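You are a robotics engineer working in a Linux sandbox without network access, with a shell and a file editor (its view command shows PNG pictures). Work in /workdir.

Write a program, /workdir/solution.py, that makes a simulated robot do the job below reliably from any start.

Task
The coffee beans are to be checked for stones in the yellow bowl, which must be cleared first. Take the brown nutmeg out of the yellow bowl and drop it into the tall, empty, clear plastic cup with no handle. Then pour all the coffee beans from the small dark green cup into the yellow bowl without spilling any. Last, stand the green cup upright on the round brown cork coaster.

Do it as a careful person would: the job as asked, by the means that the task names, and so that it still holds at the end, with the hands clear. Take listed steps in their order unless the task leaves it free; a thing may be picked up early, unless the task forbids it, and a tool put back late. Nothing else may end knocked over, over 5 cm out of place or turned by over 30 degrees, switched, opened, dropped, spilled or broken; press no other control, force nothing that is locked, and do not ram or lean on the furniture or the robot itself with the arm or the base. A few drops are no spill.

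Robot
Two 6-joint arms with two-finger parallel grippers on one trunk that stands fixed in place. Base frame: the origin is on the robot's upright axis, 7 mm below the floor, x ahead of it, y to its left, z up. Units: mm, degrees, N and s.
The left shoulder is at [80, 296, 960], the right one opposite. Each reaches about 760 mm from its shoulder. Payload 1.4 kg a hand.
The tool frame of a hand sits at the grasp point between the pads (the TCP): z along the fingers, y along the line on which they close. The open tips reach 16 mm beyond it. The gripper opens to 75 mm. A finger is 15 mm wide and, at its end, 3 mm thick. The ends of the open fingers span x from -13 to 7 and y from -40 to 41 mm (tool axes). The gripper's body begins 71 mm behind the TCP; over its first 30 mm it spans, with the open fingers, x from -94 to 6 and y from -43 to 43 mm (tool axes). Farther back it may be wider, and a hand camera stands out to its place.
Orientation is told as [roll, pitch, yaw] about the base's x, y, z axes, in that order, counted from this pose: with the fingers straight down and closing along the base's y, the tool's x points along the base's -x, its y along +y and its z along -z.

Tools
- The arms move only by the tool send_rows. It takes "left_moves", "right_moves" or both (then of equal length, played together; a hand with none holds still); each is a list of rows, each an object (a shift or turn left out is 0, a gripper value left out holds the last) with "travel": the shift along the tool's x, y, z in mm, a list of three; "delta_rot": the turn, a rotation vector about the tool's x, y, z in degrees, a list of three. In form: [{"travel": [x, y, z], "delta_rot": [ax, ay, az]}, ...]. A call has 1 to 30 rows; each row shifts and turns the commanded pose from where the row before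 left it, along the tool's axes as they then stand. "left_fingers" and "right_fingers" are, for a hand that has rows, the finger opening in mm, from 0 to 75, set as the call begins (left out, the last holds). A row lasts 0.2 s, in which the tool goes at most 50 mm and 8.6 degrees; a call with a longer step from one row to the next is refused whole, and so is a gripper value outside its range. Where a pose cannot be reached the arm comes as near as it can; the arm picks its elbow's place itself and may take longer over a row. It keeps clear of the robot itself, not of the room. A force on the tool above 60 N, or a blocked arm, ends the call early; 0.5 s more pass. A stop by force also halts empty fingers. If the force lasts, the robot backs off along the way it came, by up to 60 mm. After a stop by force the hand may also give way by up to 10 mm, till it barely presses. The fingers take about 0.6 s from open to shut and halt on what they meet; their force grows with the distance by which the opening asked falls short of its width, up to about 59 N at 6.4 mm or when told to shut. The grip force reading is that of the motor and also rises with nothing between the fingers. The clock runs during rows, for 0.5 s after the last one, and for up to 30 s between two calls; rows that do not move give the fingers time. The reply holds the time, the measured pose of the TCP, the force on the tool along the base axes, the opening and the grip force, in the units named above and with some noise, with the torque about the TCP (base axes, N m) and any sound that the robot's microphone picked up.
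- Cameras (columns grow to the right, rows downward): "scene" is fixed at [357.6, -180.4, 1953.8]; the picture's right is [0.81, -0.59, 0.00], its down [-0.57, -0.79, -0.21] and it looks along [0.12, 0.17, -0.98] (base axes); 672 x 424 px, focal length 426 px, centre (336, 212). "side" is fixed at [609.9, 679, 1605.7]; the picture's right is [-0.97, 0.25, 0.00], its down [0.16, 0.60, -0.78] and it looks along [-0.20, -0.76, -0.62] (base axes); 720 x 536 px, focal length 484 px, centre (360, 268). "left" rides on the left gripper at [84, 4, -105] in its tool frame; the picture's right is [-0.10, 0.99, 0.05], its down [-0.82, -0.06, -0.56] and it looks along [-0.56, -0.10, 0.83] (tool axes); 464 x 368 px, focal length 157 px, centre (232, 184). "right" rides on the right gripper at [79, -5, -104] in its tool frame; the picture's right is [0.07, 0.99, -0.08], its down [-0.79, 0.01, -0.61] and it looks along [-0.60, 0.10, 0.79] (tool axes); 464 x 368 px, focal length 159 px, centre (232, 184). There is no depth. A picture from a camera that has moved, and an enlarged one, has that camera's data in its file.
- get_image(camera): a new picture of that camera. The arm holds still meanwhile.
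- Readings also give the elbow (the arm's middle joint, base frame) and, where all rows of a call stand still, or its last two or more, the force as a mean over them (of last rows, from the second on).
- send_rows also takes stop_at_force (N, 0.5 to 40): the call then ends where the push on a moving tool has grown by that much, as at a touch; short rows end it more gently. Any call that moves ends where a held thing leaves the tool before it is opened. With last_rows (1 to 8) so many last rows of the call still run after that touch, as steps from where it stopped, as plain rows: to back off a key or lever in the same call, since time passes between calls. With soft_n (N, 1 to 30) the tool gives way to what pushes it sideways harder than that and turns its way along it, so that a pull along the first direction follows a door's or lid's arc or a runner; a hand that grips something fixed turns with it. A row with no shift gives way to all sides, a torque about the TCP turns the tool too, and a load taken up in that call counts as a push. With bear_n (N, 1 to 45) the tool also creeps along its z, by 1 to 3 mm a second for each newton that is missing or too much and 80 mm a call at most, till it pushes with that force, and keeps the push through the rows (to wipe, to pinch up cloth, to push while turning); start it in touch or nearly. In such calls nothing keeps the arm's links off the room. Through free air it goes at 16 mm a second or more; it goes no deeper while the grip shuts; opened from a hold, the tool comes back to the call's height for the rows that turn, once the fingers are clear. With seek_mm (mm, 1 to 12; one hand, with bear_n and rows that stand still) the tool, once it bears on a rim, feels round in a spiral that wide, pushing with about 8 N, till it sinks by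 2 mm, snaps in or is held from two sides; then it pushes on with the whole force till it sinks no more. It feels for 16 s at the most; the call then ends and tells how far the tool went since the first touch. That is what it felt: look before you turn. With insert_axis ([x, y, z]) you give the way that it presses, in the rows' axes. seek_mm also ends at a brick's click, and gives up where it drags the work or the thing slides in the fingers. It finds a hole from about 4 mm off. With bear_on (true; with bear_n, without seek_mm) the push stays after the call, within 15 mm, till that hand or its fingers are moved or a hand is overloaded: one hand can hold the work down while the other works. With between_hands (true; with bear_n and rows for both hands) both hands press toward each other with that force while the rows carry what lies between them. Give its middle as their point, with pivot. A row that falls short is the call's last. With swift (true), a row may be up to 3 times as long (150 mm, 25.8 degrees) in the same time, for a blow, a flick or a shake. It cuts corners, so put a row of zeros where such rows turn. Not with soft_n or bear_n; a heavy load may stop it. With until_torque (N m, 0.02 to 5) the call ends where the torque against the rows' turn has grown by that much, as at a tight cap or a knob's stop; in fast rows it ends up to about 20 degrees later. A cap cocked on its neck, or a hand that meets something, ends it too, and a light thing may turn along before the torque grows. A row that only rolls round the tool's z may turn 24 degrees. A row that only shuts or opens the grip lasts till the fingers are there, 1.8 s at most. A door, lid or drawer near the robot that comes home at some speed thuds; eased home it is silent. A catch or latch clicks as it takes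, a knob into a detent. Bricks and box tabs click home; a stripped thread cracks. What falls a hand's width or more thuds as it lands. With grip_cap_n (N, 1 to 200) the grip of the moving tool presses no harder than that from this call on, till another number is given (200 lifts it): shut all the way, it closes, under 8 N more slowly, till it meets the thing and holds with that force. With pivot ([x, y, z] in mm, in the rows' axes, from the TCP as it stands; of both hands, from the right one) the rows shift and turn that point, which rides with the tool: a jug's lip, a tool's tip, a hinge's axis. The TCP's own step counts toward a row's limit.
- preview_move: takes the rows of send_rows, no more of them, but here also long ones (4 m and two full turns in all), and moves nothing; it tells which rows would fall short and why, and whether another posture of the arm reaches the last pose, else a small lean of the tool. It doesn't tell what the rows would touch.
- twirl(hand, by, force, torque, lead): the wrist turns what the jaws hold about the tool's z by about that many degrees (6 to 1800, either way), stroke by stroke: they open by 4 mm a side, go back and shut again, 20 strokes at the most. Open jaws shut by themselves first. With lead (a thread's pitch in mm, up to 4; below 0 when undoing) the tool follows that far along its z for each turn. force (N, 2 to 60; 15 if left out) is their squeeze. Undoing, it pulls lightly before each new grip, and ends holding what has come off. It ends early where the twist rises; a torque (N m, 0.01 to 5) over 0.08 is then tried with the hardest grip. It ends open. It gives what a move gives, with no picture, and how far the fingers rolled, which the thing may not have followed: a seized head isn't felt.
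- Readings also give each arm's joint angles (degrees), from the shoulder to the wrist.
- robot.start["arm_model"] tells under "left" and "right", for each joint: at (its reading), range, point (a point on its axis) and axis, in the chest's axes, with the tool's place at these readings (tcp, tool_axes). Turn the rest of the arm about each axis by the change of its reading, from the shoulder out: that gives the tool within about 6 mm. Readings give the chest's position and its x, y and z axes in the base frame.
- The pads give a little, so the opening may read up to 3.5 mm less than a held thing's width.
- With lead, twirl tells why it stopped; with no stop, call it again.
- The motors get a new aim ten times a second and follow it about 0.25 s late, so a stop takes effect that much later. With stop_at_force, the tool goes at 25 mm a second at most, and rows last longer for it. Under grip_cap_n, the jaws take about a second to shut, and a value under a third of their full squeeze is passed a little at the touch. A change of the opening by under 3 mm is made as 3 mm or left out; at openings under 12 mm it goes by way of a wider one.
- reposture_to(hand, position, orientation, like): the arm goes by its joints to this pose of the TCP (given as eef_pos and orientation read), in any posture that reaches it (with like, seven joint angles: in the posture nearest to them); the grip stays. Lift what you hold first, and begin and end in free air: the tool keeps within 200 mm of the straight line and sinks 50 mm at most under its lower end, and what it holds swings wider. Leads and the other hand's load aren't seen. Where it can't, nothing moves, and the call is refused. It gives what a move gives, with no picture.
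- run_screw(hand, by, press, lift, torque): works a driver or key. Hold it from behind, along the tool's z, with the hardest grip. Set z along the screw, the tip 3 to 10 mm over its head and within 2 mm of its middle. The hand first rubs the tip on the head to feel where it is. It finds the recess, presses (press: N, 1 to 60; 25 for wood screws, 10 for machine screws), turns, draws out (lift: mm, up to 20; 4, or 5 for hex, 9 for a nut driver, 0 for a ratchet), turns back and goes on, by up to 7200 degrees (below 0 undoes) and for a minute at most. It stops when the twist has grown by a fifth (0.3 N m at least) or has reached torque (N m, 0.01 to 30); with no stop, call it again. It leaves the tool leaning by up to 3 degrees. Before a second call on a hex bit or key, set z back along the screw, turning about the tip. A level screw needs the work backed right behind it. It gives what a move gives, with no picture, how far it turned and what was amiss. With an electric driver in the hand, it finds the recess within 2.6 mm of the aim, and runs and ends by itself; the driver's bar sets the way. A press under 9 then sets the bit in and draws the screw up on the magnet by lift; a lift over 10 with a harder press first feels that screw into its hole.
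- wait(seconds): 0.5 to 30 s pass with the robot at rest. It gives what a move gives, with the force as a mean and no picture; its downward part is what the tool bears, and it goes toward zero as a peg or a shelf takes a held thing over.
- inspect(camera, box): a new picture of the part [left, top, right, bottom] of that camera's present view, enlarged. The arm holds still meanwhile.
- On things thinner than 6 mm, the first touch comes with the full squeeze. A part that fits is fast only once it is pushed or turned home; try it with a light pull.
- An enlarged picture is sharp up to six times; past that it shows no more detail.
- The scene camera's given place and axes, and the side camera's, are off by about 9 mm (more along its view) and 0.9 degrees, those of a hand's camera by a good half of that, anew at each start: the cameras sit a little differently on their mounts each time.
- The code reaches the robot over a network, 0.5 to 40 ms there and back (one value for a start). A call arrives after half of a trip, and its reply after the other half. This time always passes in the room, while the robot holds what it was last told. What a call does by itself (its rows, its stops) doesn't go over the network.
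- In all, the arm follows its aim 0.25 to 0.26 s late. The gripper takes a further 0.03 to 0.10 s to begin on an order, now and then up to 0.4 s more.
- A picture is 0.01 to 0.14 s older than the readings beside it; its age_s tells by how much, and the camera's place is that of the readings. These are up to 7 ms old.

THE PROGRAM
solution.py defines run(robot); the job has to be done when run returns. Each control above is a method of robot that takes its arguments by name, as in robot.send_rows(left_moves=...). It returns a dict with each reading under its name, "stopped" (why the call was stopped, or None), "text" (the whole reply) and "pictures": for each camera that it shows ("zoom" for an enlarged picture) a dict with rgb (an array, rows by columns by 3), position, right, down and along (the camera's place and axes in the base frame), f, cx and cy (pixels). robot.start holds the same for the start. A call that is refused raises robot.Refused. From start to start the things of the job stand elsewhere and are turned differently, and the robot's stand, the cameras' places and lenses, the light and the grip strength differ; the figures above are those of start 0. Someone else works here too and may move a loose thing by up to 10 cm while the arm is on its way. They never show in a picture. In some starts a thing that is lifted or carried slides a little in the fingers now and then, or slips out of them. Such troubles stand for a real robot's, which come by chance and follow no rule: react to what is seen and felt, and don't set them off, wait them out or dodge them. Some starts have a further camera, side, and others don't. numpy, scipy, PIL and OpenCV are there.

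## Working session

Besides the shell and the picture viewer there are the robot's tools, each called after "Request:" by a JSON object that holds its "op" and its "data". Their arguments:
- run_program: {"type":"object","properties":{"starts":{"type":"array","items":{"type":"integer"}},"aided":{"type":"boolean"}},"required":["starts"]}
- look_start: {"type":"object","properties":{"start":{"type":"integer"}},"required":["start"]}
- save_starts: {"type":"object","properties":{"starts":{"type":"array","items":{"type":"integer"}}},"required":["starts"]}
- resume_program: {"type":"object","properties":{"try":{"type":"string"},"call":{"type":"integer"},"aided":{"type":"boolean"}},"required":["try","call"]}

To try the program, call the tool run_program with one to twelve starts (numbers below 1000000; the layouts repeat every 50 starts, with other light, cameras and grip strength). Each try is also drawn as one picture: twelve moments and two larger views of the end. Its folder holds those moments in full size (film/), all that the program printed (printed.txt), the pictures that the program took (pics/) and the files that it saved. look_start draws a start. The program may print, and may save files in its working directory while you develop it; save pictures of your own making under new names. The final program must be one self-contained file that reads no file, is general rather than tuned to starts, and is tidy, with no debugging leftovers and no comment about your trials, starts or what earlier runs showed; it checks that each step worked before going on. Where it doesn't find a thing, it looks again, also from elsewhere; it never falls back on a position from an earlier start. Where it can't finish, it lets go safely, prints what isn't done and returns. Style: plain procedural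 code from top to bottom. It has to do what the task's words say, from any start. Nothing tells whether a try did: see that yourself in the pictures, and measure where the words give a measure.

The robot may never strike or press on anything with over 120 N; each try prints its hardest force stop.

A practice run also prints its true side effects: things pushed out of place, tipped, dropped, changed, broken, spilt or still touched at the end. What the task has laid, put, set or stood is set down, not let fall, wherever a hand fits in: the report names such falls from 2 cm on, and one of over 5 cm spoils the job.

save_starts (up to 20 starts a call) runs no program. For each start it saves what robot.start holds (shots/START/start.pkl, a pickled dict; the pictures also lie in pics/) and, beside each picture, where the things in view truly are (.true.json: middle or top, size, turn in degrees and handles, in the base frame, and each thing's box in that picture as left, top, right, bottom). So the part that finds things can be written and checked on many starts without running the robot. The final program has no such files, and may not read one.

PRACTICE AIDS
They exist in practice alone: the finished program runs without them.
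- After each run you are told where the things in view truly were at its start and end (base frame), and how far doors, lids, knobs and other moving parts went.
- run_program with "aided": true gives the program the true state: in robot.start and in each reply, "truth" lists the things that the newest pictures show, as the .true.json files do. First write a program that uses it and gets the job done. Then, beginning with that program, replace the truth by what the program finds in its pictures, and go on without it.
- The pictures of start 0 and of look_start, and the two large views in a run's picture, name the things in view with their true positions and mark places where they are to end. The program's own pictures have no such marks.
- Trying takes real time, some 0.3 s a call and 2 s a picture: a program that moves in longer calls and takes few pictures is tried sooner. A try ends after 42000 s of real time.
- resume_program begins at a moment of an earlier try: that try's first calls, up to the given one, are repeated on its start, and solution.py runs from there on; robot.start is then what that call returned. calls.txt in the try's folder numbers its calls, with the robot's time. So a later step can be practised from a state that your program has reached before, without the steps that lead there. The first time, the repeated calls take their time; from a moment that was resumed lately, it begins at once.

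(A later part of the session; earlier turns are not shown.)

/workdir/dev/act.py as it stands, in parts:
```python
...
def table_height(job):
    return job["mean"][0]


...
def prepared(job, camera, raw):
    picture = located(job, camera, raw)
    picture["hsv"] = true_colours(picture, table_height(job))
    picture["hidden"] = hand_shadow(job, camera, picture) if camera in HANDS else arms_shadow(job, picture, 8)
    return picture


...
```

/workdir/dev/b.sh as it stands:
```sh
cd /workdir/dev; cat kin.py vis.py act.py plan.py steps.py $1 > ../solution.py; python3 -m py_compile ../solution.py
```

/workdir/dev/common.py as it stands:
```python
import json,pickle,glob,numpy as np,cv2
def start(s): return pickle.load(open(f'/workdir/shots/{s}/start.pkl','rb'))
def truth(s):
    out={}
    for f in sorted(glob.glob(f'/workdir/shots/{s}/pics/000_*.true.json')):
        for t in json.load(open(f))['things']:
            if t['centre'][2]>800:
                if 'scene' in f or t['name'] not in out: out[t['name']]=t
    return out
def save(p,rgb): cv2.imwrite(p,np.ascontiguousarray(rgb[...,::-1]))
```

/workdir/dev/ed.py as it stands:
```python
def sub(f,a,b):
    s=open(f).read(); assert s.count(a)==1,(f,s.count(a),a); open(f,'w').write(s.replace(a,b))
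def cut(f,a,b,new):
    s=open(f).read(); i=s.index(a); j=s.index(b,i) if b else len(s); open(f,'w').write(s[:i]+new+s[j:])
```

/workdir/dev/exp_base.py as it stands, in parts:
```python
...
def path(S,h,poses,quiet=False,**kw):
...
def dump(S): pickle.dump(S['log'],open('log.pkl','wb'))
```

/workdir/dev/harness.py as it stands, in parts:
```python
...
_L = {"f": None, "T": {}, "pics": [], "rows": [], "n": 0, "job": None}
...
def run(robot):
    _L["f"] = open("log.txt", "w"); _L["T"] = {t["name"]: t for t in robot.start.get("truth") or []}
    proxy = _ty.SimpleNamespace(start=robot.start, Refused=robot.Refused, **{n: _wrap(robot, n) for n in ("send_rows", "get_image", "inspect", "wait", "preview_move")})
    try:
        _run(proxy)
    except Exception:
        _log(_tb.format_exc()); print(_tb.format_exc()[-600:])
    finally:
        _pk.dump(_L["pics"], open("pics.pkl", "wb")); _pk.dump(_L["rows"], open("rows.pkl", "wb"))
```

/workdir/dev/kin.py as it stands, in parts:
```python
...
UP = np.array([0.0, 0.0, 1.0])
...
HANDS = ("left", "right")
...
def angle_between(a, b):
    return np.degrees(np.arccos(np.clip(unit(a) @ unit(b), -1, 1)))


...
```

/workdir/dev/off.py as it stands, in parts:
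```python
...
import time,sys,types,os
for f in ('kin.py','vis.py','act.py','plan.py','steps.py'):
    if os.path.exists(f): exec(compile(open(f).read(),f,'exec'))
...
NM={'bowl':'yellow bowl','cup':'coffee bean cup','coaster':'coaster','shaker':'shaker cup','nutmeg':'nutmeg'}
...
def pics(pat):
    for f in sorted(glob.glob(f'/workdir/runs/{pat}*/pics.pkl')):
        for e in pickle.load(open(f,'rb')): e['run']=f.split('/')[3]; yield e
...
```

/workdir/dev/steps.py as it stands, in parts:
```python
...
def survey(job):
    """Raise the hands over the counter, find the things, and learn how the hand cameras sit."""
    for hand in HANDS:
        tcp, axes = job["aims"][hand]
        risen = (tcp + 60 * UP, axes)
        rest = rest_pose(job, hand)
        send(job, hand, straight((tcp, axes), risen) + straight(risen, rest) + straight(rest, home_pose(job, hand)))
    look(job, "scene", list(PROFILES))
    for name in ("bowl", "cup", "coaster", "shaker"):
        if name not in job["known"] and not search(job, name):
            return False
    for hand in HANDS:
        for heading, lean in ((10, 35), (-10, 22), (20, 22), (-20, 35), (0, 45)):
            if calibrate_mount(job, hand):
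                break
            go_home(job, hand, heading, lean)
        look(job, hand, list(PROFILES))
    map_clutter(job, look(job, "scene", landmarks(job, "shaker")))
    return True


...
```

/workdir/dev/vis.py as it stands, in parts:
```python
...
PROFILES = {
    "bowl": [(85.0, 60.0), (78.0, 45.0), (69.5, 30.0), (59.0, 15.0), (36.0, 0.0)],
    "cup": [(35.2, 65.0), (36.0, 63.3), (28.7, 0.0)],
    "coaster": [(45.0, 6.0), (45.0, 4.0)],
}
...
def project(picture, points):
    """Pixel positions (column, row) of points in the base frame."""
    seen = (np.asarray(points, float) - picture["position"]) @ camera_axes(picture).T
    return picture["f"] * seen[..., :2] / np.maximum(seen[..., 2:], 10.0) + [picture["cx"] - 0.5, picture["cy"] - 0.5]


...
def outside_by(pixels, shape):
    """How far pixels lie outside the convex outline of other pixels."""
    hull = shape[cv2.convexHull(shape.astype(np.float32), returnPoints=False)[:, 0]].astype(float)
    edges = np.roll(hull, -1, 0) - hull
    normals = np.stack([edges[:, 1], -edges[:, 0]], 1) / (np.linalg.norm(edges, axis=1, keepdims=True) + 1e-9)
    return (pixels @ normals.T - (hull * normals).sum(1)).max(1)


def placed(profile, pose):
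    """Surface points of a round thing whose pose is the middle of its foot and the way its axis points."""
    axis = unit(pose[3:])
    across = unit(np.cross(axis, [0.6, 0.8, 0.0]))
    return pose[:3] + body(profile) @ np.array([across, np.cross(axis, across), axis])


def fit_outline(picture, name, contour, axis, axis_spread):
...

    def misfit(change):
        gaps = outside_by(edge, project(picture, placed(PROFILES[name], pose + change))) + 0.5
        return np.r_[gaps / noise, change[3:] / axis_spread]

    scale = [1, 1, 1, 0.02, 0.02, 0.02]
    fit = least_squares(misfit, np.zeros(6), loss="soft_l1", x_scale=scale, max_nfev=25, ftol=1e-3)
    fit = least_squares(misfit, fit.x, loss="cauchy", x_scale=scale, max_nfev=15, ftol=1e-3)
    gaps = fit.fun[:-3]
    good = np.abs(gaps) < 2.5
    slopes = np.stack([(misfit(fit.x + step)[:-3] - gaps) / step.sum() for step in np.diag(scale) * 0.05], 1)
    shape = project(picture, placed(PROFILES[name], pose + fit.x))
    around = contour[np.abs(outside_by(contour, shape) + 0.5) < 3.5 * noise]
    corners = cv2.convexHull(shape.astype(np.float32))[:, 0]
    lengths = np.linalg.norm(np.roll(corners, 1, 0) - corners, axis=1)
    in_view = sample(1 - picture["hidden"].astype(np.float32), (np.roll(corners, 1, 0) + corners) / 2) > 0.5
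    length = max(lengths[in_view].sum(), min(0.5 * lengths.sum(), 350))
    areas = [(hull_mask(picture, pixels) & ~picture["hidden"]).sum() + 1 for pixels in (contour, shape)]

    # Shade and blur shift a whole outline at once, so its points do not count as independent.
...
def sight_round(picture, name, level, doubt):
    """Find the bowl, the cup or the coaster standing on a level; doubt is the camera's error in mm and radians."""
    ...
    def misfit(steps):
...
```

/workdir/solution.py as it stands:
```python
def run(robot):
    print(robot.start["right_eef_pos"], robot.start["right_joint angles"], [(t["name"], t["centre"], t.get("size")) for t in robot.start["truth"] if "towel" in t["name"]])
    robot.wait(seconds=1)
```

```bash
cd /workdir/dev && nproc && cat > reg.py <<'E'
exec(open('off.py').read())
from multiprocessing import Pool
cv2.setNumThreads(0)
def one(e):
    job=e['job'];p=prepared(job,e['cam'],e['pic']);z=table_height(job);out={}
    for name in PROFILES:
        if name=='cup' and job['holder']: continue
        f=sight_round(p,name,z+job['heights'][name],(25,.05))
        if f: out[(e['run'],e['n'],e['cam'],name)]=np.r_[(f['pose'][:2]-e['truth'][NM[name]]['centre'][:2]),f['pose'][2]-z,angle_between(f['pose'][3:],UP),f['match']]
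    return out
E=list(pics(sys.argv[1]));R={}
for o in Pool(4).map(one,E,8): R.update(o)
old=pickle.load(open('reg.pkl','rb')) if os.path.exists('reg.pkl') and len(sys.argv)<3 else None
if old is None: pickle.dump(R,open('reg.pkl','wb'))
for nm,D in (('new',R),('old',old or {})):
  for name in PROFILES:
    for cams in (('scene','side'),HANDS):
        A=np.array([v for k,v in D.items() if k[3]==name and k[2] in cams])
        if len(A): print(nm,name,cams[0],len(A),np.percentile(np.abs(A),50,axis=0),np.percentile(np.abs(A),95,axis=0),np.abs(A).max(0))
if old:
    print('lost',[(k[0][-3:],)+k[1:] for k in old if k not in R]);print('won',[(k[0][-3:],)+k[1:]+(R[k].round().tolist(),) for k in R if k not in old])
E
export OMP_NUM_THREADS=1; time python3 reg.py 010 save
python3 - <<'E'
from ed import *
sub('steps.py','risen = (tcp + 60 * UP, axes)','risen = (np.r_[tcp[:2], max(tcp[2], job["arms"][hand]["base"][2])], axes)')
cut('vis.py','''    def misfit(change):
        gaps = outside_by''','''    shape = project(picture, placed(PROFILES[name], pose + fit.x))''','''    def misfit(change):
        return (outside_by(edge, project(picture, placed(PROFILES[name], pose + change))) + 0.5) / noise

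    def softened(change, softness):
        gaps = misfit(change)
        return np.r_[gaps / (1 + gaps ** 2 / 2) ** softness * np.sqrt(20 / len(gaps)), change[3:] / axis_spread]

    scale = [1, 1, 1, 0.02, 0.02, 0.02]
    fit = least_squares(softened, np.zeros(6), args=(0.25,), x_scale=scale, max_nfev=25, ftol=1e-3)
    fit = least_squares(softened, fit.x, args=(0.4,), x_scale=scale, max_nfev=15, ftol=1e-3)
    gaps = misfit(fit.x)
    good = np.abs(gaps) < 2.5
    slopes = np.stack([(misfit(fit.x + step) - gaps) / step.sum() for step in np.diag(scale) * 0.05], 1)
''')
E
time python3 reg.py 010
```

```text
2
new bowl scene 125 [4.3 3.  6.4 1.3 1. ] [14.5  9.5 17.7  5.1  1.1] [27.8 20.6 91.9  7.6  1.2]
new bowl left 46 [11.1  8.9  8.6  2.7  0.9] [42.1 43.2 37.1  8.5  1.1] [ 92.8 160.1 102.8  11.1   1.2]
new cup scene 112 [ 8.8  6.  10.6  2.7  1. ] [31.9 27.8 72.8 10.3  1. ] [ 41.   32.6 104.5  12.4   1.3]
new cup left 79 [9.7 6.1 3.4 2.9 1. ] [70.3 38.  43.3  7.7  1.5] [175.   82.3  93.1  11.4   1.9]
new coaster scene 66 [ 7.3  7.7 72.6  1.5  1. ] [36.1 36.1 95.2  4.4  1.1] [314.9 311.8 102.2   8.3   1.1]
new coaster left 44 [22.6  9.  15.9  2.2  1. ] [65.7 53.2 45.  10.6  1.4] [112.9 291.6  88.2  13.7   1.9]
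new bowl scene 153 [4.2 2.9 6.4 0.5 1. ] [14.4  9.9 24.7  1.4  1.1] [25.4 21.9 37.4  2.1  1.2]
new bowl left 50 [10.1  8.8  8.3  1.5  0.9] [56.4 30.7 54.5  3.3  1.1] [105.2  76.4  74.8   5.    1.2]
new cup scene 115 [ 9.2  4.7 10.2  1.3  0.9] [28.5 17.4 61.4  3.4  1. ] [ 70.5  32.  164.8   4.8   1.3]
new cup left 81 [9.5 5.  4.2 1.  1. ] [64.9 41.2 42.   2.5  1.4] [160.8  86.9 102.3   3.2   1.9]
new coaster scene 82 [ 6.4  9.3 62.   0.5  1. ] [35.8 35.2 94.2  1.4  1.1] [315.8 321.7 108.9   2.2   1.1]
new coaster left 48 [18.5  7.8 15.2  1.4  1. ] [56.  34.3 45.   2.5  1.4] [220.1  74.4  59.8   3.3   1.9]
old bowl scene 125 [4.3 3.  6.4 1.3 1. ] [14.5  9.5 17.7  5.1  1.1] [27.8 20.6 91.9  7.6  1.2]
old bowl left 46 [11.1  8.9  8.6  2.7  0.9] [42.1 43.2 37.1  8.5  1.1] [ 92.8 160.1 102.8  11.1   1.2]
old cup scene 112 [ 8.8  6.  10.6  2.7  1. ] [31.9 27.8 72.8 10.3  1. ] [ 41.   32.6 104.5  12.4   1.3]
old cup left 79 [9.7 6.1 3.4 2.9 1. ] [70.3 38.  43.3  7.7  1.5] [175.   82.3  93.1  11.4   1.9]
old coaster scene 66 [ 7.3  7.7 72.6  1.5  1. ] [36.1 36.1 95.2  4.4  1.1] [314.9 311.8 102.2   8.3   1.1]
old coaster left 44 [22.6  9.  15.9  2.2  1. ] [65.7 53.2 45.  10.6  1.4] [112.9 291.6  88.2  13.7   1.9]
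lost [('104', 11, 'right', 'coaster'), ('104', 13, 'right', 'coaster'), ('104', 93, 'right', 'bowl'), ('104', 121, 'right', 'coaster')]
won [('100', 6, 'left', 'coaster', [10.0, 4.0, -13.0, 1.0, 1.0]), ('100', 40, 'scene', 'bowl', [1.0, -1.0, 24.0, 0.0, 1.0]), ('100', 47, 'left', 'coaster', [-13.0, -9.0, 15.0, 0.0, 1.0]), ('100', 61, 'scene', 'bowl', [-5.0, -6.0, -11.0, 0.0, 1.0]), ('100', 87, 'left', 'coaster', [-9.0, -6.0, 12.0, 0.0, 1.0]), ('100', 89, 'scene', 'coaster', [-2.0, -22.0, 69.0, 0.0, 1.0]), ('100', 90, 'scene', 'bowl', [-3.0, -4.0, -1.0, 0.0, 1.0]), ('100', 93, 'scene', 'coaster', [-1.0, -23.0, 69.0, 0.0, 1.0]), ('100', 109, 'scene', 'bowl', [-1.0, -4.0, 5.0, 0.0, 1.0]), ('100', 120, 'scene', 'bowl', [-1.0, -4.0, 1.0, 0.0, 1.0]), ('104', 21, 'scene', 'coaster', [2.0, -18.0, 69.0, 0.0, 1.0]), ('104', 25, 'scene', 'coaster', [-2.0, -19.0, 71.0, 0.0, 1.0]), ('104', 34, 'scene', 'bowl', [-10.0, 0.0, 1.0, 1.0, 1.0]), ('104', 43, 'scene', 'coaster', [-2.0, -21.0, 75.0, 1.0, 1.0]), ('104', 74, 'scene', 'coaster', [-6.0, -17.0, 61.0, 0.0, 1.0]), ('104', 96, 'right', 'coaster', [-18.0, -9.0, 18.0, 0.0, 1.0]), ('104', 97, 'right', 'coaster', [4.0, 29.0, -18.0, 0.0, 1.0]), ('104', 111, 'scene', 'coaster', [-9.0, -16.0, 60.0, 0.0, 1.0]), ('104', 125, 'scene', 'bowl', [-18.0, 5.0, -14.0, 1.0, 1.0]), ('104', 142, 'scene', 'bowl', [-14.0, 3.0, -9.0, 1.0, 1.0]), ('104', 153, 'scene', 'bowl', [-15.0, 4.0, -18.0, 1.0, 1.0]), ('108', 21, 'scene', 'coaster', [6.0, 4.0, -5.0, 0.0, 1.0]), ('108', 25, 'scene', 'coaster', [7.0, 5.0, -14.0, 0.0, 1.0]), ('108', 27, 'scene', 'coaster', [7.0, 4.0, -16.0, 0.0, 1.0]), ('108', 52, 'scene', 'coaster', [3.0, 4.0, -11.0, 0.0, 1.0]), ('108', 72, 'scene', 'coaster', [6.0, 6.0, -21.0, 0.0, 1.0]), ('108', 84, 'scene', 'coaster', [4.0, 4.0, -14.0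, 0.0, 1.0]), ('108', 85, 'scene', 'bowl', [2.0, 0.0, 7.0, 0.0, 1.0]), ('108', 89, 'scene', 'bowl', [2.0, 0.0, 6.0, 0.0, 1.0]), ('108', 102, 'scene', 'coaster', [6.0, 6.0, -23.0, 0.0, 1.0]), ('108', 118, 'scene', 'bowl', [4.0, -0.0, 7.0, 0.0, 1.0]), ('108', 131, 'scene', 'bowl', [4.0, -0.0, 8.0, 0.0, 1.0]), ('131', 20, 'scene', 'bowl', [-1.0, 10.0, 7.0, 0.0, 1.0]), ('131', 30, 'scene', 'bowl', [-2.0, 10.0, 8.0, 1.0, 1.0]), ('131', 32, 'scene', 'bowl', [-6.0, 11.0, 15.0, 0.0, 1.0]), ('131', 49, 'scene', 'cup', [71.0, -1.0, -165.0, 1.0, 1.0]), ('131', 77, 'scene', 'bowl', [-6.0, 8.0, 6.0, 0.0, 1.0]), ('131', 88, 'left', 'cup', [-4.0, 12.0, 3.0, 1.0, 1.0]), ('131', 127, 'scene', 'bowl', [-5.0, 8.0, -0.0, 0.0, 1.0]), ('131', 131, 'scene', 'bowl', [-6.0, 9.0, 5.0, 0.0, 1.0]), ('136', 11, 'right', 'cup', [161.0, 87.0, -102.0, 2.0, 1.0]), ('136', 28, 'scene', 'bowl', [7.0, 9.0, 13.0, 0.0, 1.0]), ('136', 38, 'scene', 'bowl', [7.0, 4.0, -25.0, 0.0, 1.0]), ('136', 40, 'scene', 'bowl', [7.0, 4.0, -26.0, 0.0, 1.0]), ('136', 42, 'scene', 'bowl', [6.0, 5.0, -26.0, 0.0, 1.0]), ('136', 44, 'scene', 'bowl', [6.0, 5.0, -29.0, 0.0, 1.0]), ('136', 51, 'scene', 'bowl', [6.0, 5.0, -31.0, 0.0, 1.0]), ('136', 53, 'scene', 'bowl', [6.0, 6.0, -32.0, 0.0, 1.0]), ('149', 11, 'left', 'coaster', [-65.0, -11.0, 60.0, 1.0, 1.0]), ('149', 19, 'left', 'coaster', [18.0, -6.0, 20.0, 1.0, 1.0]), ('149', 24, 'right', 'bowl', [3.0, -11.0, 4.0, 0.0, 1.0]), ('149', 54, 'scene', 'coaster', [8.0, -21.0, 36.0, 0.0, 1.0]), ('149', 57, 'scene', 'coaster', [5.0, -26.0, 51.0, 0.0, 1.0]), ('149', 161, 'scene', 'cup', [16.0, -3.0, -7.0, 2.0, 1.0]), ('149', 165, 'scene', 'bowl', [5.0, -1.0, -7.0, 0.0, 1.0]), ('149', 165, 'scene', 'cup', [15.0, -1.0, -5.0, 2.0, 1.0]), ('149', 171, 'right', 'bowl', [105.0, -9.0, -65.0, 0.0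, 1.0]), ('149', 185, 'right', 'bowl', [67.0, 5.0, -27.0, 0.0, 1.0]), ('149', 193, 'scene', 'bowl', [3.0, -2.0, -9.0, 0.0, 1.0]), ('149', 199, 'right', 'bowl', [93.0, 56.0, -75.0, 0.0, 1.0]), ('149', 213, 'right', 'bowl', [33.0, -3.0, -17.0, 0.0, 1.0])]
real	0m34.152s
user	1m2.808s
sys	0m2.735s

real	0m30.678s
user	0m57.234s
sys	0m2.167s
```

```bash
cd /workdir/dev && python3 reg.py 010 save >/dev/null; sh b.sh harness.py
```

```text
(no output)
```

Request:
{"op": "run_program", "data": {"starts": [108,236,249,240,245,247,203,211,215,222,229,233], "aided": true}}

```text
start 108: the program ran to its end; ended at 6 s after 3 calls; force stops 0; side effects: red towel is still touched; picture: runs/012_start108/film.png
truly, at the start (base frame, mm): nutmeg middle [665.0, -63.0, 902.0], turned -85.0 degrees; shaker cup middle [593.0, -253.0, 963.0], turned 29.0 degrees; coffee bean cup middle [650.0, 112.0, 921.0], turned -111.0 degrees; yellow bowl middle [665.0, -63.0, 919.0], turned -85.0 degrees; coaster middle [624.0, 235.0, 891.0], turned -20.0 degrees; tall glass middle [539.0, 238.0, 656.0], turned -16.0 degrees; coffee tin middle [617.0, 504.0, 934.0], turned -68.0 degrees; glass middle [547.0, -225.0, 636.0], turned 152.0 degrees; plate middle [572.0, 445.0, 676.0], turned -44.0 degrees; ramekin middle [557.0, -335.0, 611.0], turned -77.0 degrees; plate middle [571.0, 445.0, 670.0], turned 45.0 degrees; plate middle [571.0, 444.0, 664.0], turned -119.0 degrees; tall glass middle [553.0, 152.0, 656.0], turned 36.0 degrees; plate middle [572.0, 445.0, 658.0], turned -20.0 degrees; plate middle [571.0, 444.0, 652.0], turned 132.0 degrees; plate middle [572.0, 445.0, 647.0], turned -96.0 degrees
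truly, at the end (base frame, mm): nutmeg middle [665.0, -63.0, 902.0], turned -85.0 degrees; shaker cup middle [593.0, -253.0, 963.0], turned 29.0 degrees; coffee bean cup middle [650.0, 112.0, 921.0], turned -111.0 degrees; yellow bowl middle [665.0, -63.0, 919.0], turned -85.0 degrees; coaster middle [624.0, 235.0, 891.0], turned -20.0 degrees; microwave door middle [425.0, -598.0, 1114.0], turned to 0.0 degrees (shut 0.0, open 100.0); coffee tin middle [617.0, 504.0, 934.0], turned -68.0 degrees
truly, parts that move: microwave door turns from 0 (shut) to 100 (open) degrees: 0 at the start, 0 to 0 on the way, 0 at the end
"centre"], t["centre"])
                                                                     ~~~^^^^^^^^^^^^^^^^^^^^^^^^^^^^^^^^^^^^^^^^^
  File "solution.py", line 1301, in <genexpr>
    if o and t["centre"][2] > 800 and not (t["name"] == "nutmeg" and any(9 < r[h + "_width"] < 47 for h in HANDS)) and not (t["name"] == "coffee bean cup" and _L["job"]["holder"]) and np.linalg.norm(np.array(o["centre"]) - t["centre"]) > 2.5: _log("   !! moved", t["name"], o["centre"], t["centre"])
                                                                             ~^^^^^^^^^^^^^^
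KeyError: 'left_width'

start 236: the program ran to its end; ended at 5 s after 3 calls; force stops 0; side effects: none; picture: runs/012_start236/film.png
truly, at the start (base frame, mm): nutmeg middle [568.0, -198.0, 895.0], turned -96.0 degrees; shaker cup middle [526.0, -451.0, 956.0], turned -16.0 degrees; coffee bean cup middle [717.0, -36.0, 914.0], turned 173.0 degrees; yellow bowl middle [568.0, -198.0, 912.0], turned -96.0 degrees; coaster middle [578.0, 148.0, 884.0], turned 58.0 degrees; glass middle [423.0, -337.0, 629.0], turned 83.0 degrees; glass middle [445.0, -242.0, 629.0], turned 108.0 degrees; coffee tin middle [631.0, 369.0, 927.0], turned -79.0 degrees; ramekin middle [408.0, -453.0, 604.0], turned -88.0 degrees; plate middle [575.0, 309.0, 669.0], turned -56.0 degrees; tall glass middle [538.0, -361.0, 649.0], turned -177.0 degrees; plate middle [574.0, 309.0, 663.0], turned 34.0 degrees; glass middle [472.0, -154.0, 629.0], turned 61.0 degrees; plate middle [574.0, 308.0, 657.0], turned -130.0 degrees; plate middle [574.0, 309.0, 651.0], turned -32.0 degrees; plate middle [574.0, 309.0, 645.0], turned 121.0 degrees
truly, at the end (base frame, mm): nutmeg middle [568.0, -198.0, 895.0], turned -96.0 degrees; shaker cup middle [526.0, -451.0, 956.0], turned -16.0 degrees; coffee bean cup middle [717.0, -36.0, 914.0], turned 173.0 degrees; yellow bowl middle [568.0, -198.0, 912.0], turned -96.0 degrees; coaster middle [578.0, 148.0, 884.0], turned 58.0 degrees; microwave door middle [227.0, -685.0, 1107.0], turned to 0.0 degrees (shut 0.0, open 100.0); coffee tin middle [631.0, 369.0, 927.0], turned -79.0 degrees; microwave time dial middle [-18.0, -632.0, 1112.0], turned to -0.0 degrees (shut 0.0, open 330.0); microwave stop button middle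 [3.0, -643.0, 1016.0], slid to -0.0 (shut 0.0, open 2.0)
truly, parts that move: milk frother switch slides from 0 (shut) to 16 (open) mm: 0 at the start, 0 to 0 on the way, 0 at the end; microwave door turns from 0 (shut) to 100 (open) degrees: 0 at the start, 0 to 0 on the way, 0 at the end; microwave time dial turns from 0 (shut) to 330 (open) degrees: -0 at the start, -0 to -0 on the way, -0 at the end; microwave stop button slides from 0 (shut) to 2 (open) mm: -0 at the start, -0 to -0 on the way, -0 at the end
"centre"], t["centre"])
                                                                     ~~~^^^^^^^^^^^^^^^^^^^^^^^^^^^^^^^^^^^^^^^^^
  File "solution.py", line 1301, in <genexpr>
    if o and t["centre"][2] > 800 and not (t["name"] == "nutmeg" and any(9 < r[h + "_width"] < 47 for h in HANDS)) and not (t["name"] == "coffee bean cup" and _L["job"]["holder"]) and np.linalg.norm(np.array(o["centre"]) - t["centre"]) > 2.5: _log("   !! moved", t["name"], o["centre"], t["centre"])
                                                                             ~^^^^^^^^^^^^^^
KeyError: 'left_width'

start 249: the program ran to its end; ended at 5 s after 3 calls; force stops 0; side effects: none; picture: runs/012_start249/film.png
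truly, at the start (base frame, mm): nutmeg middle [617.0, -140.0, 885.0], turned -85.0 degrees; shaker cup middle [631.0, -369.0, 946.0], turned 91.0 degrees; coffee bean cup middle [671.0, -5.0, 904.0], turned -166.0 degrees; yellow bowl middle [617.0, -140.0, 902.0], turned -85.0 degrees; coaster middle [715.0, 340.0, 874.0], turned 174.0 degrees; coffee tin middle [569.0, 428.0, 916.0], turned -68.0 degrees; glass middle [510.0, -273.0, 619.0], turned 149.0 degrees; glass middle [477.0, -162.0, 619.0], turned 80.0 degrees; plate middle [522.0, 400.0, 658.0], turned -44.0 degrees; plate middle [521.0, 400.0, 653.0], turned 45.0 degrees; ramekin middle [519.0, -409.0, 594.0], turned -52.0 degrees; tall glass middle [489.0, 193.0, 639.0], turned -16.0 degrees; plate middle [521.0, 399.0, 647.0], turned -119.0 degrees; plate middle [522.0, 400.0, 641.0], turned -21.0 degrees; tall glass middle [621.0, -257.0, 639.0], turned -138.0 degrees; plate middle [521.0, 399.0, 635.0], turned 132.0 degrees
truly, at the end (base frame, mm): nutmeg middle [617.0, -140.0, 885.0], turned -85.0 degrees; shaker cup middle [631.0, -369.0, 946.0], turned 91.0 degrees; coffee bean cup middle [671.0, -5.0, 904.0], turned -166.0 degrees; yellow bowl middle [617.0, -140.0, 902.0], turned -85.0 degrees; coaster middle [715.0, 340.0, 874.0], turned 174.0 degrees; microwave door middle [375.0, -643.0, 1097.0], turned to 0.0 degrees (shut 0.0, open 100.0); coffee tin middle [569.0, 428.0, 916.0], turned -68.0 degrees
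truly, parts that move: microwave door turns from 0 (shut) to 100 (open) degrees: 0 at the start, 0 to 0 on the way, 0 at the end; milk frother switch slides from 0 (shut) to 16 (open) mm: 0 at the start, 0 to 0 on the way, 0 at the end
"centre"], t["centre"])
                                                                     ~~~^^^^^^^^^^^^^^^^^^^^^^^^^^^^^^^^^^^^^^^^^
  File "solution.py", line 1301, in <genexpr>
    if o and t["centre"][2] > 800 and not (t["name"] == "nutmeg" and any(9 < r[h + "_width"] < 47 for h in HANDS)) and not (t["name"] == "coffee bean cup" and _L["job"]["holder"]) and np.linalg.norm(np.array(o["centre"]) - t["centre"]) > 2.5: _log("   !! moved", t["name"], o["centre"], t["centre"])
                                                                             ~^^^^^^^^^^^^^^
KeyError: 'left_width'

start 240: the program ran to its end; ended at 5 s after 3 calls; force stops 0; side effects: none; picture: runs/012_start240/film.png
truly, at the start (base frame, mm): nutmeg middle [582.0, -195.0, 886.0], turned -94.0 degrees; shaker cup middle [567.0, -386.0, 948.0], turned 5.0 degrees; coffee bean cup middle [613.0, -24.0, 906.0], turned -149.0 degrees; yellow bowl middle [582.0, -195.0, 904.0], turned -94.0 degrees; coaster middle [757.0, 192.0, 876.0], turned -141.0 degrees; glass middle [429.0, -329.0, 621.0], turned 102.0 degrees; coffee tin middle [618.0, 374.0, 918.0], turned -76.0 degrees; glass middle [481.0, -232.0, 621.0], turned 102.0 degrees; plate middle [565.0, 326.0, 660.0], turned -53.0 degrees; ramekin middle [437.0, -443.0, 596.0], turned -85.0 degrees; plate middle [564.0, 326.0, 655.0], turned 37.0 degrees; plate middle [564.0, 325.0, 649.0], turned -127.0 degrees; plate middle [565.0, 326.0, 643.0], turned -29.0 degrees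; plate middle [564.0, 326.0, 637.0], turned 124.0 degrees; glass middle [485.0, -142.0, 621.0], turned 64.0 degrees; plate middle [565.0, 326.0, 631.0], turned -104.0 degrees
truly, at the end (base frame, mm): nutmeg middle [582.0, -195.0, 886.0], turned -94.0 degrees; shaker cup middle [567.0, -386.0, 948.0], turned 5.0 degrees; coffee bean cup middle [613.0, -24.0, 906.0], turned -149.0 degrees; yellow bowl middle [582.0, -195.0, 904.0], turned -94.0 degrees; coaster middle [757.0, 192.0, 876.0], turned -141.0 degrees; microwave door middle [267.0, -684.0, 1099.0], turned to 0.0 degrees (shut 0.0, open 100.0); coffee tin middle [618.0, 374.0, 918.0], turned -76.0 degrees; microwave time dial middle [20.0, -643.0, 1103.0], turned to -0.0 degrees (shut 0.0, open 330.0); microwave stop button middle [41.0, -654.0, 1007.0], slid to -0.0 (shut 0.0, open 2.0)
truly, parts that move: microwave door turns from 0 (shut) to 100 (open) degrees: 0 at the start, 0 to 0 on the way, 0 at the end; microwave time dial turns from 0 (shut) to 330 (open) degrees: -0 at the start, -0 to -0 on the way, -0 at the end; microwave stop button slides from 0 (shut) to 2 (open) mm: -0 at the start, -0 to -0 on the way, -0 at the end
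"centre"], t["centre"])
                                                                     ~~~^^^^^^^^^^^^^^^^^^^^^^^^^^^^^^^^^^^^^^^^^
  File "solution.py", line 1301, in <genexpr>
    if o and t["centre"][2] > 800 and not (t["name"] == "nutmeg" and any(9 < r[h + "_width"] < 47 for h in HANDS)) and not (t["name"] == "coffee bean cup" and _L["job"]["holder"]) and np.linalg.norm(np.array(o["centre"]) - t["centre"]) > 2.5: _log("   !! moved", t["name"], o["centre"], t["centre"])
                                                                             ~^^^^^^^^^^^^^^
KeyError: 'left_width'

start 245: the program ran to its end; ended at 5 s after 3 calls; force stops 0; side effects: none; picture: runs/012_start245/film.png
truly, at the start (base frame, mm): nutmeg middle [602.0, -109.0, 900.0], turned -88.0 degrees; shaker cup middle [520.0, -348.0, 962.0], turned -34.0 degrees; coffee bean cup middle [703.0, 60.0, 920.0], turned -153.0 degrees; yellow bowl middle [602.0, -109.0, 918.0], turned -88.0 degrees; coaster middle [661.0, 258.0, 891.0], turned -40.0 degrees; plate middle [495.0, 358.0, 675.0], turned -48.0 degrees; plate middle [495.0, 358.0, 669.0], turned 42.0 degrees; plate middle [495.0, 358.0, 663.0], turned -122.0 degrees; glass middle [449.0, -318.0, 635.0], turned 118.0 degrees; plate middle [495.0, 359.0, 657.0], turned -24.0 degrees; glass middle [427.0, -208.0, 635.0], turned 133.0 degrees; plate middle [494.0, 358.0, 651.0], turned 129.0 degrees; plate middle [495.0, 359.0, 646.0], turned -99.0 degrees; plate middle [495.0, 359.0, 640.0], turned 11.0 degrees; tall glass middle [450.0, 154.0, 655.0], turned -19.0 degrees; plate middle [494.0, 359.0, 635.0], turned -144.0 degrees
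truly, at the end (base frame, mm): nutmeg middle [602.0, -109.0, 900.0], turned -88.0 degrees; shaker cup middle [520.0, -348.0, 962.0], turned -34.0 degrees; coffee bean cup middle [703.0, 60.0, 920.0], turned -153.0 degrees; yellow bowl middle [602.0, -109.0, 918.0], turned -88.0 degrees; coaster middle [661.0, 258.0, 891.0], turned -40.0 degrees; microwave door middle [289.0, -674.0, 1113.0], turned to 0.0 degrees (shut 0.0, open 100.0); coffee tin middle [586.0, 461.0, 933.0], turned -71.0 degrees
truly, parts that move: milk frother switch slides from 0 (shut) to 16 (open) mm: 0 at the start, 0 to 0 on the way, 0 at the end; microwave door turns from 0 (shut) to 100 (open) degrees: 0 at the start, 0 to 0 on the way, 0 at the end
"centre"], t["centre"])
                                                                     ~~~^^^^^^^^^^^^^^^^^^^^^^^^^^^^^^^^^^^^^^^^^
  File "solution.py", line 1301, in <genexpr>
    if o and t["centre"][2] > 800 and not (t["name"] == "nutmeg" and any(9 < r[h + "_width"] < 47 for h in HANDS)) and not (t["name"] == "coffee bean cup" and _L["job"]["holder"]) and np.linalg.norm(np.array(o["centre"]) - t["centre"]) > 2.5: _log("   !! moved", t["name"], o["centre"], t["centre"])
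                                                                             ~^^^^^^^^^^^^^^
KeyError: 'left_width'

start 247: the program ran to its end; ended at 5 s after 3 calls; force stops 0; side effects: none; picture: runs/012_start247/film.png
truly, at the start (base frame, mm): nutmeg middle [582.0, -177.0, 899.0], turned -89.0 degrees; shaker cup middle [479.0, -412.0, 960.0], turned -114.0 degrees; coffee bean cup middle [514.0, -14.0, 918.0], turned -6.0 degrees; yellow bowl middle [582.0, -177.0, 916.0], turned -89.0 degrees; coaster middle [733.0, 235.0, 888.0], turned -43.0 degrees; coffee tin middle [569.0, 393.0, 930.0], turned -71.0 degrees; plate middle [520.0, 346.0, 672.0], turned -48.0 degrees; glass middle [456.0, -233.0, 633.0], turned 110.0 degrees; plate middle [520.0, 346.0, 667.0], turned 42.0 degrees; glass middle [481.0, -324.0, 633.0], turned 98.0 degrees; plate middle [520.0, 346.0, 661.0], turned -122.0 degrees; plate middle [520.0, 346.0, 655.0], turned -24.0 degrees; plate middle [519.0, 346.0, 649.0], turned 129.0 degrees; plate middle [520.0, 346.0, 643.0], turned -99.0 degrees; plate middle [520.0, 346.0, 638.0], turned 11.0 degrees; plate middle [519.0, 346.0, 632.0], turned -144.0 degrees
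truly, at the end (base frame, mm): nutmeg middle [582.0, -177.0, 899.0], turned -89.0 degrees; shaker cup middle [479.0, -412.0, 960.0], turned -114.0 degrees; coffee bean cup middle [514.0, -14.0, 918.0], turned -6.0 degrees; yellow bowl middle [582.0, -177.0, 916.0], turned -89.0 degrees; coaster middle [733.0, 235.0, 888.0], turned -43.0 degrees; coffee tin middle [569.0, 393.0, 930.0], turned -71.0 degrees; microwave door middle [309.0, -685.0, 1111.0], turned to 0.0 degrees (shut 0.0, open 100.0)
truly, parts that move: microwave door turns from 0 (shut) to 100 (open) degrees: 0 at the start, 0 to 0 on the way, 0 at the end
"centre"], t["centre"])
                                                                     ~~~^^^^^^^^^^^^^^^^^^^^^^^^^^^^^^^^^^^^^^^^^
  File "solution.py", line 1301, in <genexpr>
    if o and t["centre"][2] > 800 and not (t["name"] == "nutmeg" and any(9 < r[h + "_width"] < 47 for h in HANDS)) and not (t["name"] == "coffee bean cup" and _L["job"]["holder"]) and np.linalg.norm(np.array(o["centre"]) - t["centre"]) > 2.5: _log("   !! moved", t["name"], o["centre"], t["centre"])
                                                                             ~^^^^^^^^^^^^^^
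KeyError: 'left_width'

start 203: the program ran to its end; ended at 5 s after 3 calls; force stops 0; side effects: none; picture: runs/012_start203/film.png
truly, at the start (base frame, mm): nutmeg middle [579.0, -103.0, 894.0], turned -86.0 degrees; shaker cup middle [555.0, -270.0, 956.0], turned 32.0 degrees; coffee bean cup middle [662.0, 64.0, 914.0], turned -60.0 degrees; yellow bowl middle [579.0, -103.0, 912.0], turned -86.0 degrees; coaster middle [554.0, 323.0, 885.0], turned -14.0 degrees; coffee tin middle [538.0, 465.0, 927.0], turned -68.0 degrees; plate middle [498.0, 321.0, 669.0], turned -45.0 degrees; plate middle [498.0, 321.0, 663.0], turned 44.0 degrees; plate middle [498.0, 321.0, 657.0], turned -119.0 degrees; glass middle [437.0, -252.0, 629.0], turned 124.0 degrees; plate middle [498.0, 321.0, 651.0], turned -21.0 degrees; plate middle [498.0, 321.0, 645.0], turned 132.0 degrees; plate middle [498.0, 321.0, 640.0], turned -96.0 degrees; plate middle [498.0, 321.0, 634.0], turned 13.0 degrees; plate middle [498.0, 321.0, 629.0], turned -141.0 degrees; glass middle [490.0, -335.0, 629.0], turned 115.0 degrees
truly, at the end (base frame, mm): nutmeg middle [579.0, -103.0, 894.0], turned -86.0 degrees; shaker cup middle [555.0, -270.0, 956.0], turned 32.0 degrees; coffee bean cup middle [662.0, 64.0, 914.0], turned -60.0 degrees; yellow bowl middle [579.0, -103.0, 912.0], turned -86.0 degrees; coaster middle [554.0, 323.0, 885.0], turned -14.0 degrees; coffee tin middle [538.0, 465.0, 927.0], turned -68.0 degrees; microwave door middle [340.0, -719.0, 1107.0], turned to 0.0 degrees (shut 0.0, open 100.0); microwave time dial middle [89.0, -712.0, 1112.0], turned to -0.0 degrees (shut 0.0, open 330.0)
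truly, parts that move: microwave door turns from 0 (shut) to 100 (open) degrees: 0 at the start, 0 to 0 on the way, 0 at the end; microwave time dial turns from 0 (shut) to 330 (open) degrees: -0 at the start, -0 to -0 on the way, -0 at the end
"centre"], t["centre"])
                                                                     ~~~^^^^^^^^^^^^^^^^^^^^^^^^^^^^^^^^^^^^^^^^^
  File "solution.py", line 1301, in <genexpr>
    if o and t["centre"][2] > 800 and not (t["name"] == "nutmeg" and any(9 < r[h + "_width"] < 47 for h in HANDS)) and not (t["name"] == "coffee bean cup" and _L["job"]["holder"]) and np.linalg.norm(np.array(o["centre"]) - t["centre"]) > 2.5: _log("   !! moved", t["name"], o["centre"], t["centre"])
                                                                             ~^^^^^^^^^^^^^^
KeyError: 'left_width'

start 211: the program ran to its end; ended at 5 s after 3 calls; force stops 0; side effects: none; picture: runs/012_start211/film.png
truly, at the start (base frame, mm): nutmeg middle [649.0, -94.0, 893.0], turned -87.0 degrees; shaker cup middle [513.0, -283.0, 955.0], turned 108.0 degrees; coffee bean cup middle [663.0, 77.0, 913.0], turned -62.0 degrees; yellow bowl middle [649.0, -94.0, 911.0], turned -87.0 degrees; coaster middle [518.0, 264.0, 883.0], turned -142.0 degrees; plate middle [541.0, 370.0, 668.0], turned -46.0 degrees; plate middle [540.0, 370.0, 663.0], turned 44.0 degrees; plate middle [540.0, 370.0, 656.0], turned -120.0 degrees; plate middle [541.0, 371.0, 650.0], turned -22.0 degrees; plate middle [540.0, 370.0, 644.0], turned 131.0 degrees; tall glass middle [502.0, 165.0, 648.0], turned -17.0 degrees; plate middle [541.0, 370.0, 639.0], turned -97.0 degrees; plate middle [541.0, 370.0, 633.0], turned 12.0 degrees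; plate middle [540.0, 370.0, 628.0], turned -142.0 degrees; coffee tin middle [616.0, 475.0, 926.0], turned -69.0 degrees; glass middle [464.0, -124.0, 628.0], turned 61.0 degrees
truly, at the end (base frame, mm): nutmeg middle [649.0, -94.0, 893.0], turned -87.0 degrees; shaker cup middle [513.0, -283.0, 955.0], turned 108.0 degrees; coffee bean cup middle [663.0, 77.0, 913.0], turned -62.0 degrees; yellow bowl middle [649.0, -94.0, 911.0], turned -87.0 degrees; coaster middle [518.0, 264.0, 883.0], turned -142.0 degrees; microwave door middle [365.0, -667.0, 1106.0], turned to 0.0 degrees (shut 0.0, open 100.0); microwave time dial middle [114.0, -656.0, 1111.0], turned to -0.0 degrees (shut 0.0, open 330.0); microwave stop button middle [137.0, -664.0, 1015.0], slid to -0.0 (shut 0.0, open 2.0); microwave start button middle [93.0, -666.0, 1015.0], slid to -0.0 (shut 0.0, open 2.0); coffee tin middle [616.0, 475.0, 926.0], turned -69.0 degrees
truly, parts that move: microwave stop button slides from 0 (shut) to 2 (open) mm: -0 at the start, -0 to -0 on the way, -0 at the end; microwave door turns from 0 (shut) to 100 (open) degrees: 0 at the start, 0 to 0 on the way, 0 at the end; microwave start button slides from 0 (shut) to 2 (open) mm: -0 at the start, -0 to -0 on the way, -0 at the end; microwave time dial turns from 0 (shut) to 330 (open) degrees: -0 at the start, -0 to -0 on the way, -0 at the end
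"centre"], t["centre"])
                                                                     ~~~^^^^^^^^^^^^^^^^^^^^^^^^^^^^^^^^^^^^^^^^^
  File "solution.py", line 1301, in <genexpr>
    if o and t["centre"][2] > 800 and not (t["name"] == "nutmeg" and any(9 < r[h + "_width"] < 47 for h in HANDS)) and not (t["name"] == "coffee bean cup" and _L["job"]["holder"]) and np.linalg.norm(np.array(o["centre"]) - t["centre"]) > 2.5: _log("   !! moved", t["name"], o["centre"], t["centre"])
                                                                             ~^^^^^^^^^^^^^^
KeyError: 'left_width'

start 215: the program ran to its end; ended at 5 s after 3 calls; force stops 0; side effects: none; picture: runs/012_start215/film.png
truly, at the start (base frame, mm): nutmeg middle [554.0, -69.0, 889.0], turned -96.0 degrees; shaker cup middle [500.0, -339.0, 951.0], turned 71.0 degrees; coffee bean cup middle [444.0, 115.0, 909.0], turned 36.0 degrees; yellow bowl middle [554.0, -69.0, 907.0], turned -96.0 degrees; coaster middle [627.0, 332.0, 879.0], turned 89.0 degrees; glass middle [419.0, -331.0, 624.0], turned 105.0 degrees; glass middle [436.0, -241.0, 624.0], turned 99.0 degrees; plate middle [544.0, 313.0, 663.0], turned -55.0 degrees; plate middle [544.0, 313.0, 658.0], turned 34.0 degrees; ramekin middle [383.0, -450.0, 599.0], turned -88.0 degrees; tall glass middle [446.0, 140.0, 644.0], turned 12.0 degrees; plate middle [544.0, 312.0, 652.0], turned -130.0 degrees; plate middle [544.0, 313.0, 646.0], turned -31.0 degrees; glass middle [445.0, -151.0, 624.0], turned 61.0 degrees; plate middle [543.0, 313.0, 640.0], turned 122.0 degrees; plate middle [544.0, 313.0, 635.0], turned -106.0 degrees
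truly, at the end (base frame, mm): nutmeg middle [554.0, -69.0, 889.0], turned -96.0 degrees; shaker cup middle [500.0, -339.0, 951.0], turned 71.0 degrees; coffee bean cup middle [444.0, 115.0, 909.0], turned 36.0 degrees; yellow bowl middle [554.0, -69.0, 907.0], turned -96.0 degrees; coaster middle [627.0, 332.0, 879.0], turned 89.0 degrees; microwave door middle [203.0, -683.0, 1102.0], turned to 0.0 degrees (shut 0.0, open 100.0); coffee tin middle [614.0, 498.0, 921.0], turned -79.0 degrees
truly, parts that move: milk frother switch slides from 0 (shut) to 16 (open) mm: 0 at the start, 0 to 0 on the way, 0 at the end; microwave door turns from 0 (shut) to 100 (open) degrees: 0 at the start, 0 to 0 on the way, 0 at the end
"centre"], t["centre"])
                                                                     ~~~^^^^^^^^^^^^^^^^^^^^^^^^^^^^^^^^^^^^^^^^^
  File "solution.py", line 1301, in <genexpr>
    if o and t["centre"][2] > 800 and not (t["name"] == "nutmeg" and any(9 < r[h + "_width"] < 47 for h in HANDS)) and not (t["name"] == "coffee bean cup" and _L["job"]["holder"]) and np.linalg.norm(np.array(o["centre"]) - t["centre"]) > 2.5: _log("   !! moved", t["name"], o["centre"], t["centre"])
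                                                                             ~^^^^^^^^^^^^^^
KeyError: 'left_width'

start 222: the program ran to its end; ended at 5 s after 3 calls; force stops 0; side effects: none; picture: runs/012_start222/film.png
truly, at the start (base frame, mm): nutmeg middle [600.0, -11.0, 893.0], turned -85.0 degrees; shaker cup middle [543.0, -248.0, 955.0], turned 163.0 degrees; coffee bean cup middle [705.0, 190.0, 913.0], turned 124.0 degrees; yellow bowl middle [600.0, -11.0, 911.0], turned -85.0 degrees; coaster middle [466.0, 294.0, 883.0], turned -53.0 degrees; tall glass middle [450.0, 242.0, 647.0], turned -41.0 degrees; plate middle [511.0, 408.0, 667.0], turned -44.0 degrees; plate middle [511.0, 408.0, 662.0], turned 46.0 degrees; plate middle [511.0, 407.0, 656.0], turned -118.0 degrees; plate middle [511.0, 408.0, 650.0], turned -20.0 degrees; plate middle [511.0, 408.0, 644.0], turned 133.0 degrees; plate middle [511.0, 408.0, 638.0], turned -95.0 degrees; plate middle [511.0, 408.0, 633.0], turned 14.0 degrees; glass middle [515.0, -248.0, 628.0], turned 116.0 degrees; plate middle [511.0, 408.0, 627.0], turned -140.0 degrees; ramekin middle [502.0, -372.0, 603.0], turned -76.0 degrees
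truly, at the end (base frame, mm): nutmeg middle [600.0, -11.0, 893.0], turned -85.0 degrees; shaker cup middle [543.0, -248.0, 955.0], turned 163.0 degrees; coffee bean cup middle [705.0, 190.0, 913.0], turned 124.0 degrees; yellow bowl middle [600.0, -11.0, 911.0], turned -85.0 degrees; coaster middle [466.0, 294.0, 883.0], turned -53.0 degrees; microwave door middle [372.0, -636.0, 1106.0], turned to 0.0 degrees (shut 0.0, open 100.0); microwave time dial middle [121.0, -633.0, 1110.0], turned to -0.0 degrees (shut 0.0, open 330.0); microwave stop button middle [144.0, -640.0, 1014.0], slid to -0.0 (shut 0.0, open 2.0); microwave start button middle [100.0, -644.0, 1014.0], slid to -0.0 (shut 0.0, open 2.0); coffee tin middle [548.0, 557.0, 925.0], turned -67.0 degrees
truly, parts that move: microwave stop button slides from 0 (shut) to 2 (open) mm: -0 at the start, -0 to -0 on the way, -0 at the end; microwave door turns from 0 (shut) to 100 (open) degrees: 0 at the start, 0 to 0 on the way, 0 at the end; microwave start button slides from 0 (shut) to 2 (open) mm: -0 at the start, -0 to -0 on the way, -0 at the end; microwave time dial turns from 0 (shut) to 330 (open) degrees: -0 at the start, -0 to -0 on the way, -0 at the end
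"centre"], t["centre"])
                                                                     ~~~^^^^^^^^^^^^^^^^^^^^^^^^^^^^^^^^^^^^^^^^^
  File "solution.py", line 1301, in <genexpr>
    if o and t["centre"][2] > 800 and not (t["name"] == "nutmeg" and any(9 < r[h + "_width"] < 47 for h in HANDS)) and not (t["name"] == "coffee bean cup" and _L["job"]["holder"]) and np.linalg.norm(np.array(o["centre"]) - t["centre"]) > 2.5: _log("   !! moved", t["name"], o["centre"], t["centre"])
                                                                             ~^^^^^^^^^^^^^^
KeyError: 'left_width'

start 229: the program ran to its end; ended at 5 s after 3 calls; force stops 0; side effects: none; picture: runs/012_start229/film.png
truly, at the start (base frame, mm): nutmeg middle [558.0, -63.0, 888.0], turned -96.0 degrees; shaker cup middle [555.0, -265.0, 950.0], turned -110.0 degrees; coffee bean cup middle [697.0, 97.0, 908.0], turned 53.0 degrees; yellow bowl middle [558.0, -63.0, 906.0], turned -96.0 degrees; coaster middle [533.0, 306.0, 878.0], turned -133.0 degrees; glass middle [425.0, -312.0, 623.0], turned 105.0 degrees; glass middle [396.0, -209.0, 623.0], turned 86.0 degrees; ramekin middle [388.0, -430.0, 598.0], turned -88.0 degrees; plate middle [551.0, 332.0, 662.0], turned -55.0 degrees; tall glass middle [521.0, -326.0, 643.0], turned -161.0 degrees; plate middle [551.0, 332.0, 657.0], turned 34.0 degrees; tall glass middle [480.0, 165.0, 643.0], turned -18.0 degrees; plate middle [550.0, 331.0, 651.0], turned -130.0 degrees; plate middle [551.0, 332.0, 645.0], turned -31.0 degrees; tall glass middle [534.0, -232.0, 643.0], turned -14.0 degrees; plate middle [550.0, 332.0, 639.0], turned 121.0 degrees
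truly, at the end (base frame, mm): nutmeg middle [558.0, -63.0, 888.0], turned -96.0 degrees; shaker cup middle [555.0, -265.0, 950.0], turned -110.0 degrees; coffee bean cup middle [697.0, 97.0, 908.0], turned 53.0 degrees; yellow bowl middle [558.0, -63.0, 906.0], turned -96.0 degrees; coaster middle [533.0, 306.0, 878.0], turned -133.0 degrees; microwave door middle [208.0, -664.0, 1101.0], turned to 0.0 degrees (shut 0.0, open 100.0); coffee tin middle [620.0, 504.0, 920.0], turned -79.0 degrees
truly, parts that move: milk frother switch slides from 0 (shut) to 16 (open) mm: 0 at the start, 0 to 0 on the way, 0 at the end; microwave door turns from 0 (shut) to 100 (open) degrees: 0 at the start, 0 to 0 on the way, 0 at the end
"centre"], t["centre"])
                                                                     ~~~^^^^^^^^^^^^^^^^^^^^^^^^^^^^^^^^^^^^^^^^^
  File "solution.py", line 1301, in <genexpr>
    if o and t["centre"][2] > 800 and not (t["name"] == "nutmeg" and any(9 < r[h + "_width"] < 47 for h in HANDS)) and not (t["name"] == "coffee bean cup" and _L["job"]["holder"]) and np.linalg.norm(np.array(o["centre"]) - t["centre"]) > 2.5: _log("   !! moved", t["name"], o["centre"], t["centre"])
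                                                                             ~^^^^^^^^^^^^^^
KeyError: 'left_width'

start 233: the program ran to its end; ended at 5 s after 3 calls; force stops 0; side effects: none; picture: runs/012_start233/film.png
truly, at the start (base frame, mm): nutmeg middle [540.0, -168.0, 899.0], turned -91.0 degrees; shaker cup middle [529.0, -429.0, 961.0], turned 170.0 degrees; coffee bean cup middle [421.0, 12.0, 918.0], turned 127.0 degrees; yellow bowl middle [540.0, -168.0, 916.0], turned -91.0 degrees; coaster middle [538.0, 227.0, 888.0], turned 38.0 degrees; coffee tin middle [548.0, 401.0, 931.0], turned -73.0 degrees; glass middle [399.0, -224.0, 633.0], turned 95.0 degrees; plate middle [498.0, 336.0, 673.0], turned -50.0 degrees; plate middle [497.0, 336.0, 668.0], turned 39.0 degrees; plate middle [497.0, 336.0, 662.0], turned -125.0 degrees; glass middle [453.0, -324.0, 633.0], turned 138.0 degrees; plate middle [498.0, 336.0, 656.0], turned -26.0 degrees; plate middle [497.0, 336.0, 650.0], turned 127.0 degrees; plate middle [498.0, 336.0, 644.0], turned -101.0 degrees; plate middle [498.0, 336.0, 638.0], turned 8.0 degrees; ramekin middle [405.0, -437.0, 609.0], turned -82.0 degrees
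truly, at the end (base frame, mm): nutmeg middle [540.0, -168.0, 899.0], turned -91.0 degrees; shaker cup middle [529.0, -429.0, 961.0], turned 170.0 degrees; coffee bean cup middle [421.0, 12.0, 918.0], turned 127.0 degrees; yellow bowl middle [540.0, -168.0, 916.0], turned -91.0 degrees; coaster middle [538.0, 227.0, 888.0], turned 38.0 degrees; coffee tin middle [548.0, 401.0, 931.0], turned -73.0 degrees; microwave door middle [248.0, -686.0, 1112.0], turned to 0.0 degrees (shut 0.0, open 100.0); microwave stop button middle [20.0, -666.0, 1020.0], slid to -0.0 (shut 0.0, open 2.0)
truly, parts that move: milk frother switch slides from 0 (shut) to 16 (open) mm: 0 at the start, 0 to 0 on the way, 0 at the end; microwave door turns from 0 (shut) to 100 (open) degrees: 0 at the start, 0 to 0 on the way, 0 at the end; microwave stop button slides from 0 (shut) to 2 (open) mm: -0 at the start, -0 to -0 on the way, -0 at the end
"centre"], t["centre"])
                                                                     ~~~^^^^^^^^^^^^^^^^^^^^^^^^^^^^^^^^^^^^^^^^^
  File "solution.py", line 1301, in <genexpr>
    if o and t["centre"][2] > 800 and not (t["name"] == "nutmeg" and any(9 < r[h + "_width"] < 47 for h in HANDS)) and not (t["name"] == "coffee bean cup" and _L["job"]["holder"]) and np.linalg.norm(np.array(o["centre"]) - t["centre"]) > 2.5: _log("   !! moved", t["name"], o["centre"], t["centre"])
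                                                                             ~^^^^^^^^^^^^^^
KeyError: 'left_width'
```

```bash
cd /workdir/dev && python3 - <<'E'
from ed import *
sub('harness.py','any(9 < r[h + "_width"] < 47','any(9 < r.get(h + "_width", _L["job"]["reply"][h + "_width"]) < 47')
sub('harness.py','print(_tb.format_exc()[-600:])','print(_tb.format_exc()[-100:])')
E
sh b.sh harness.py; rm -r ../runs/012*
```

```text
(no output)
```

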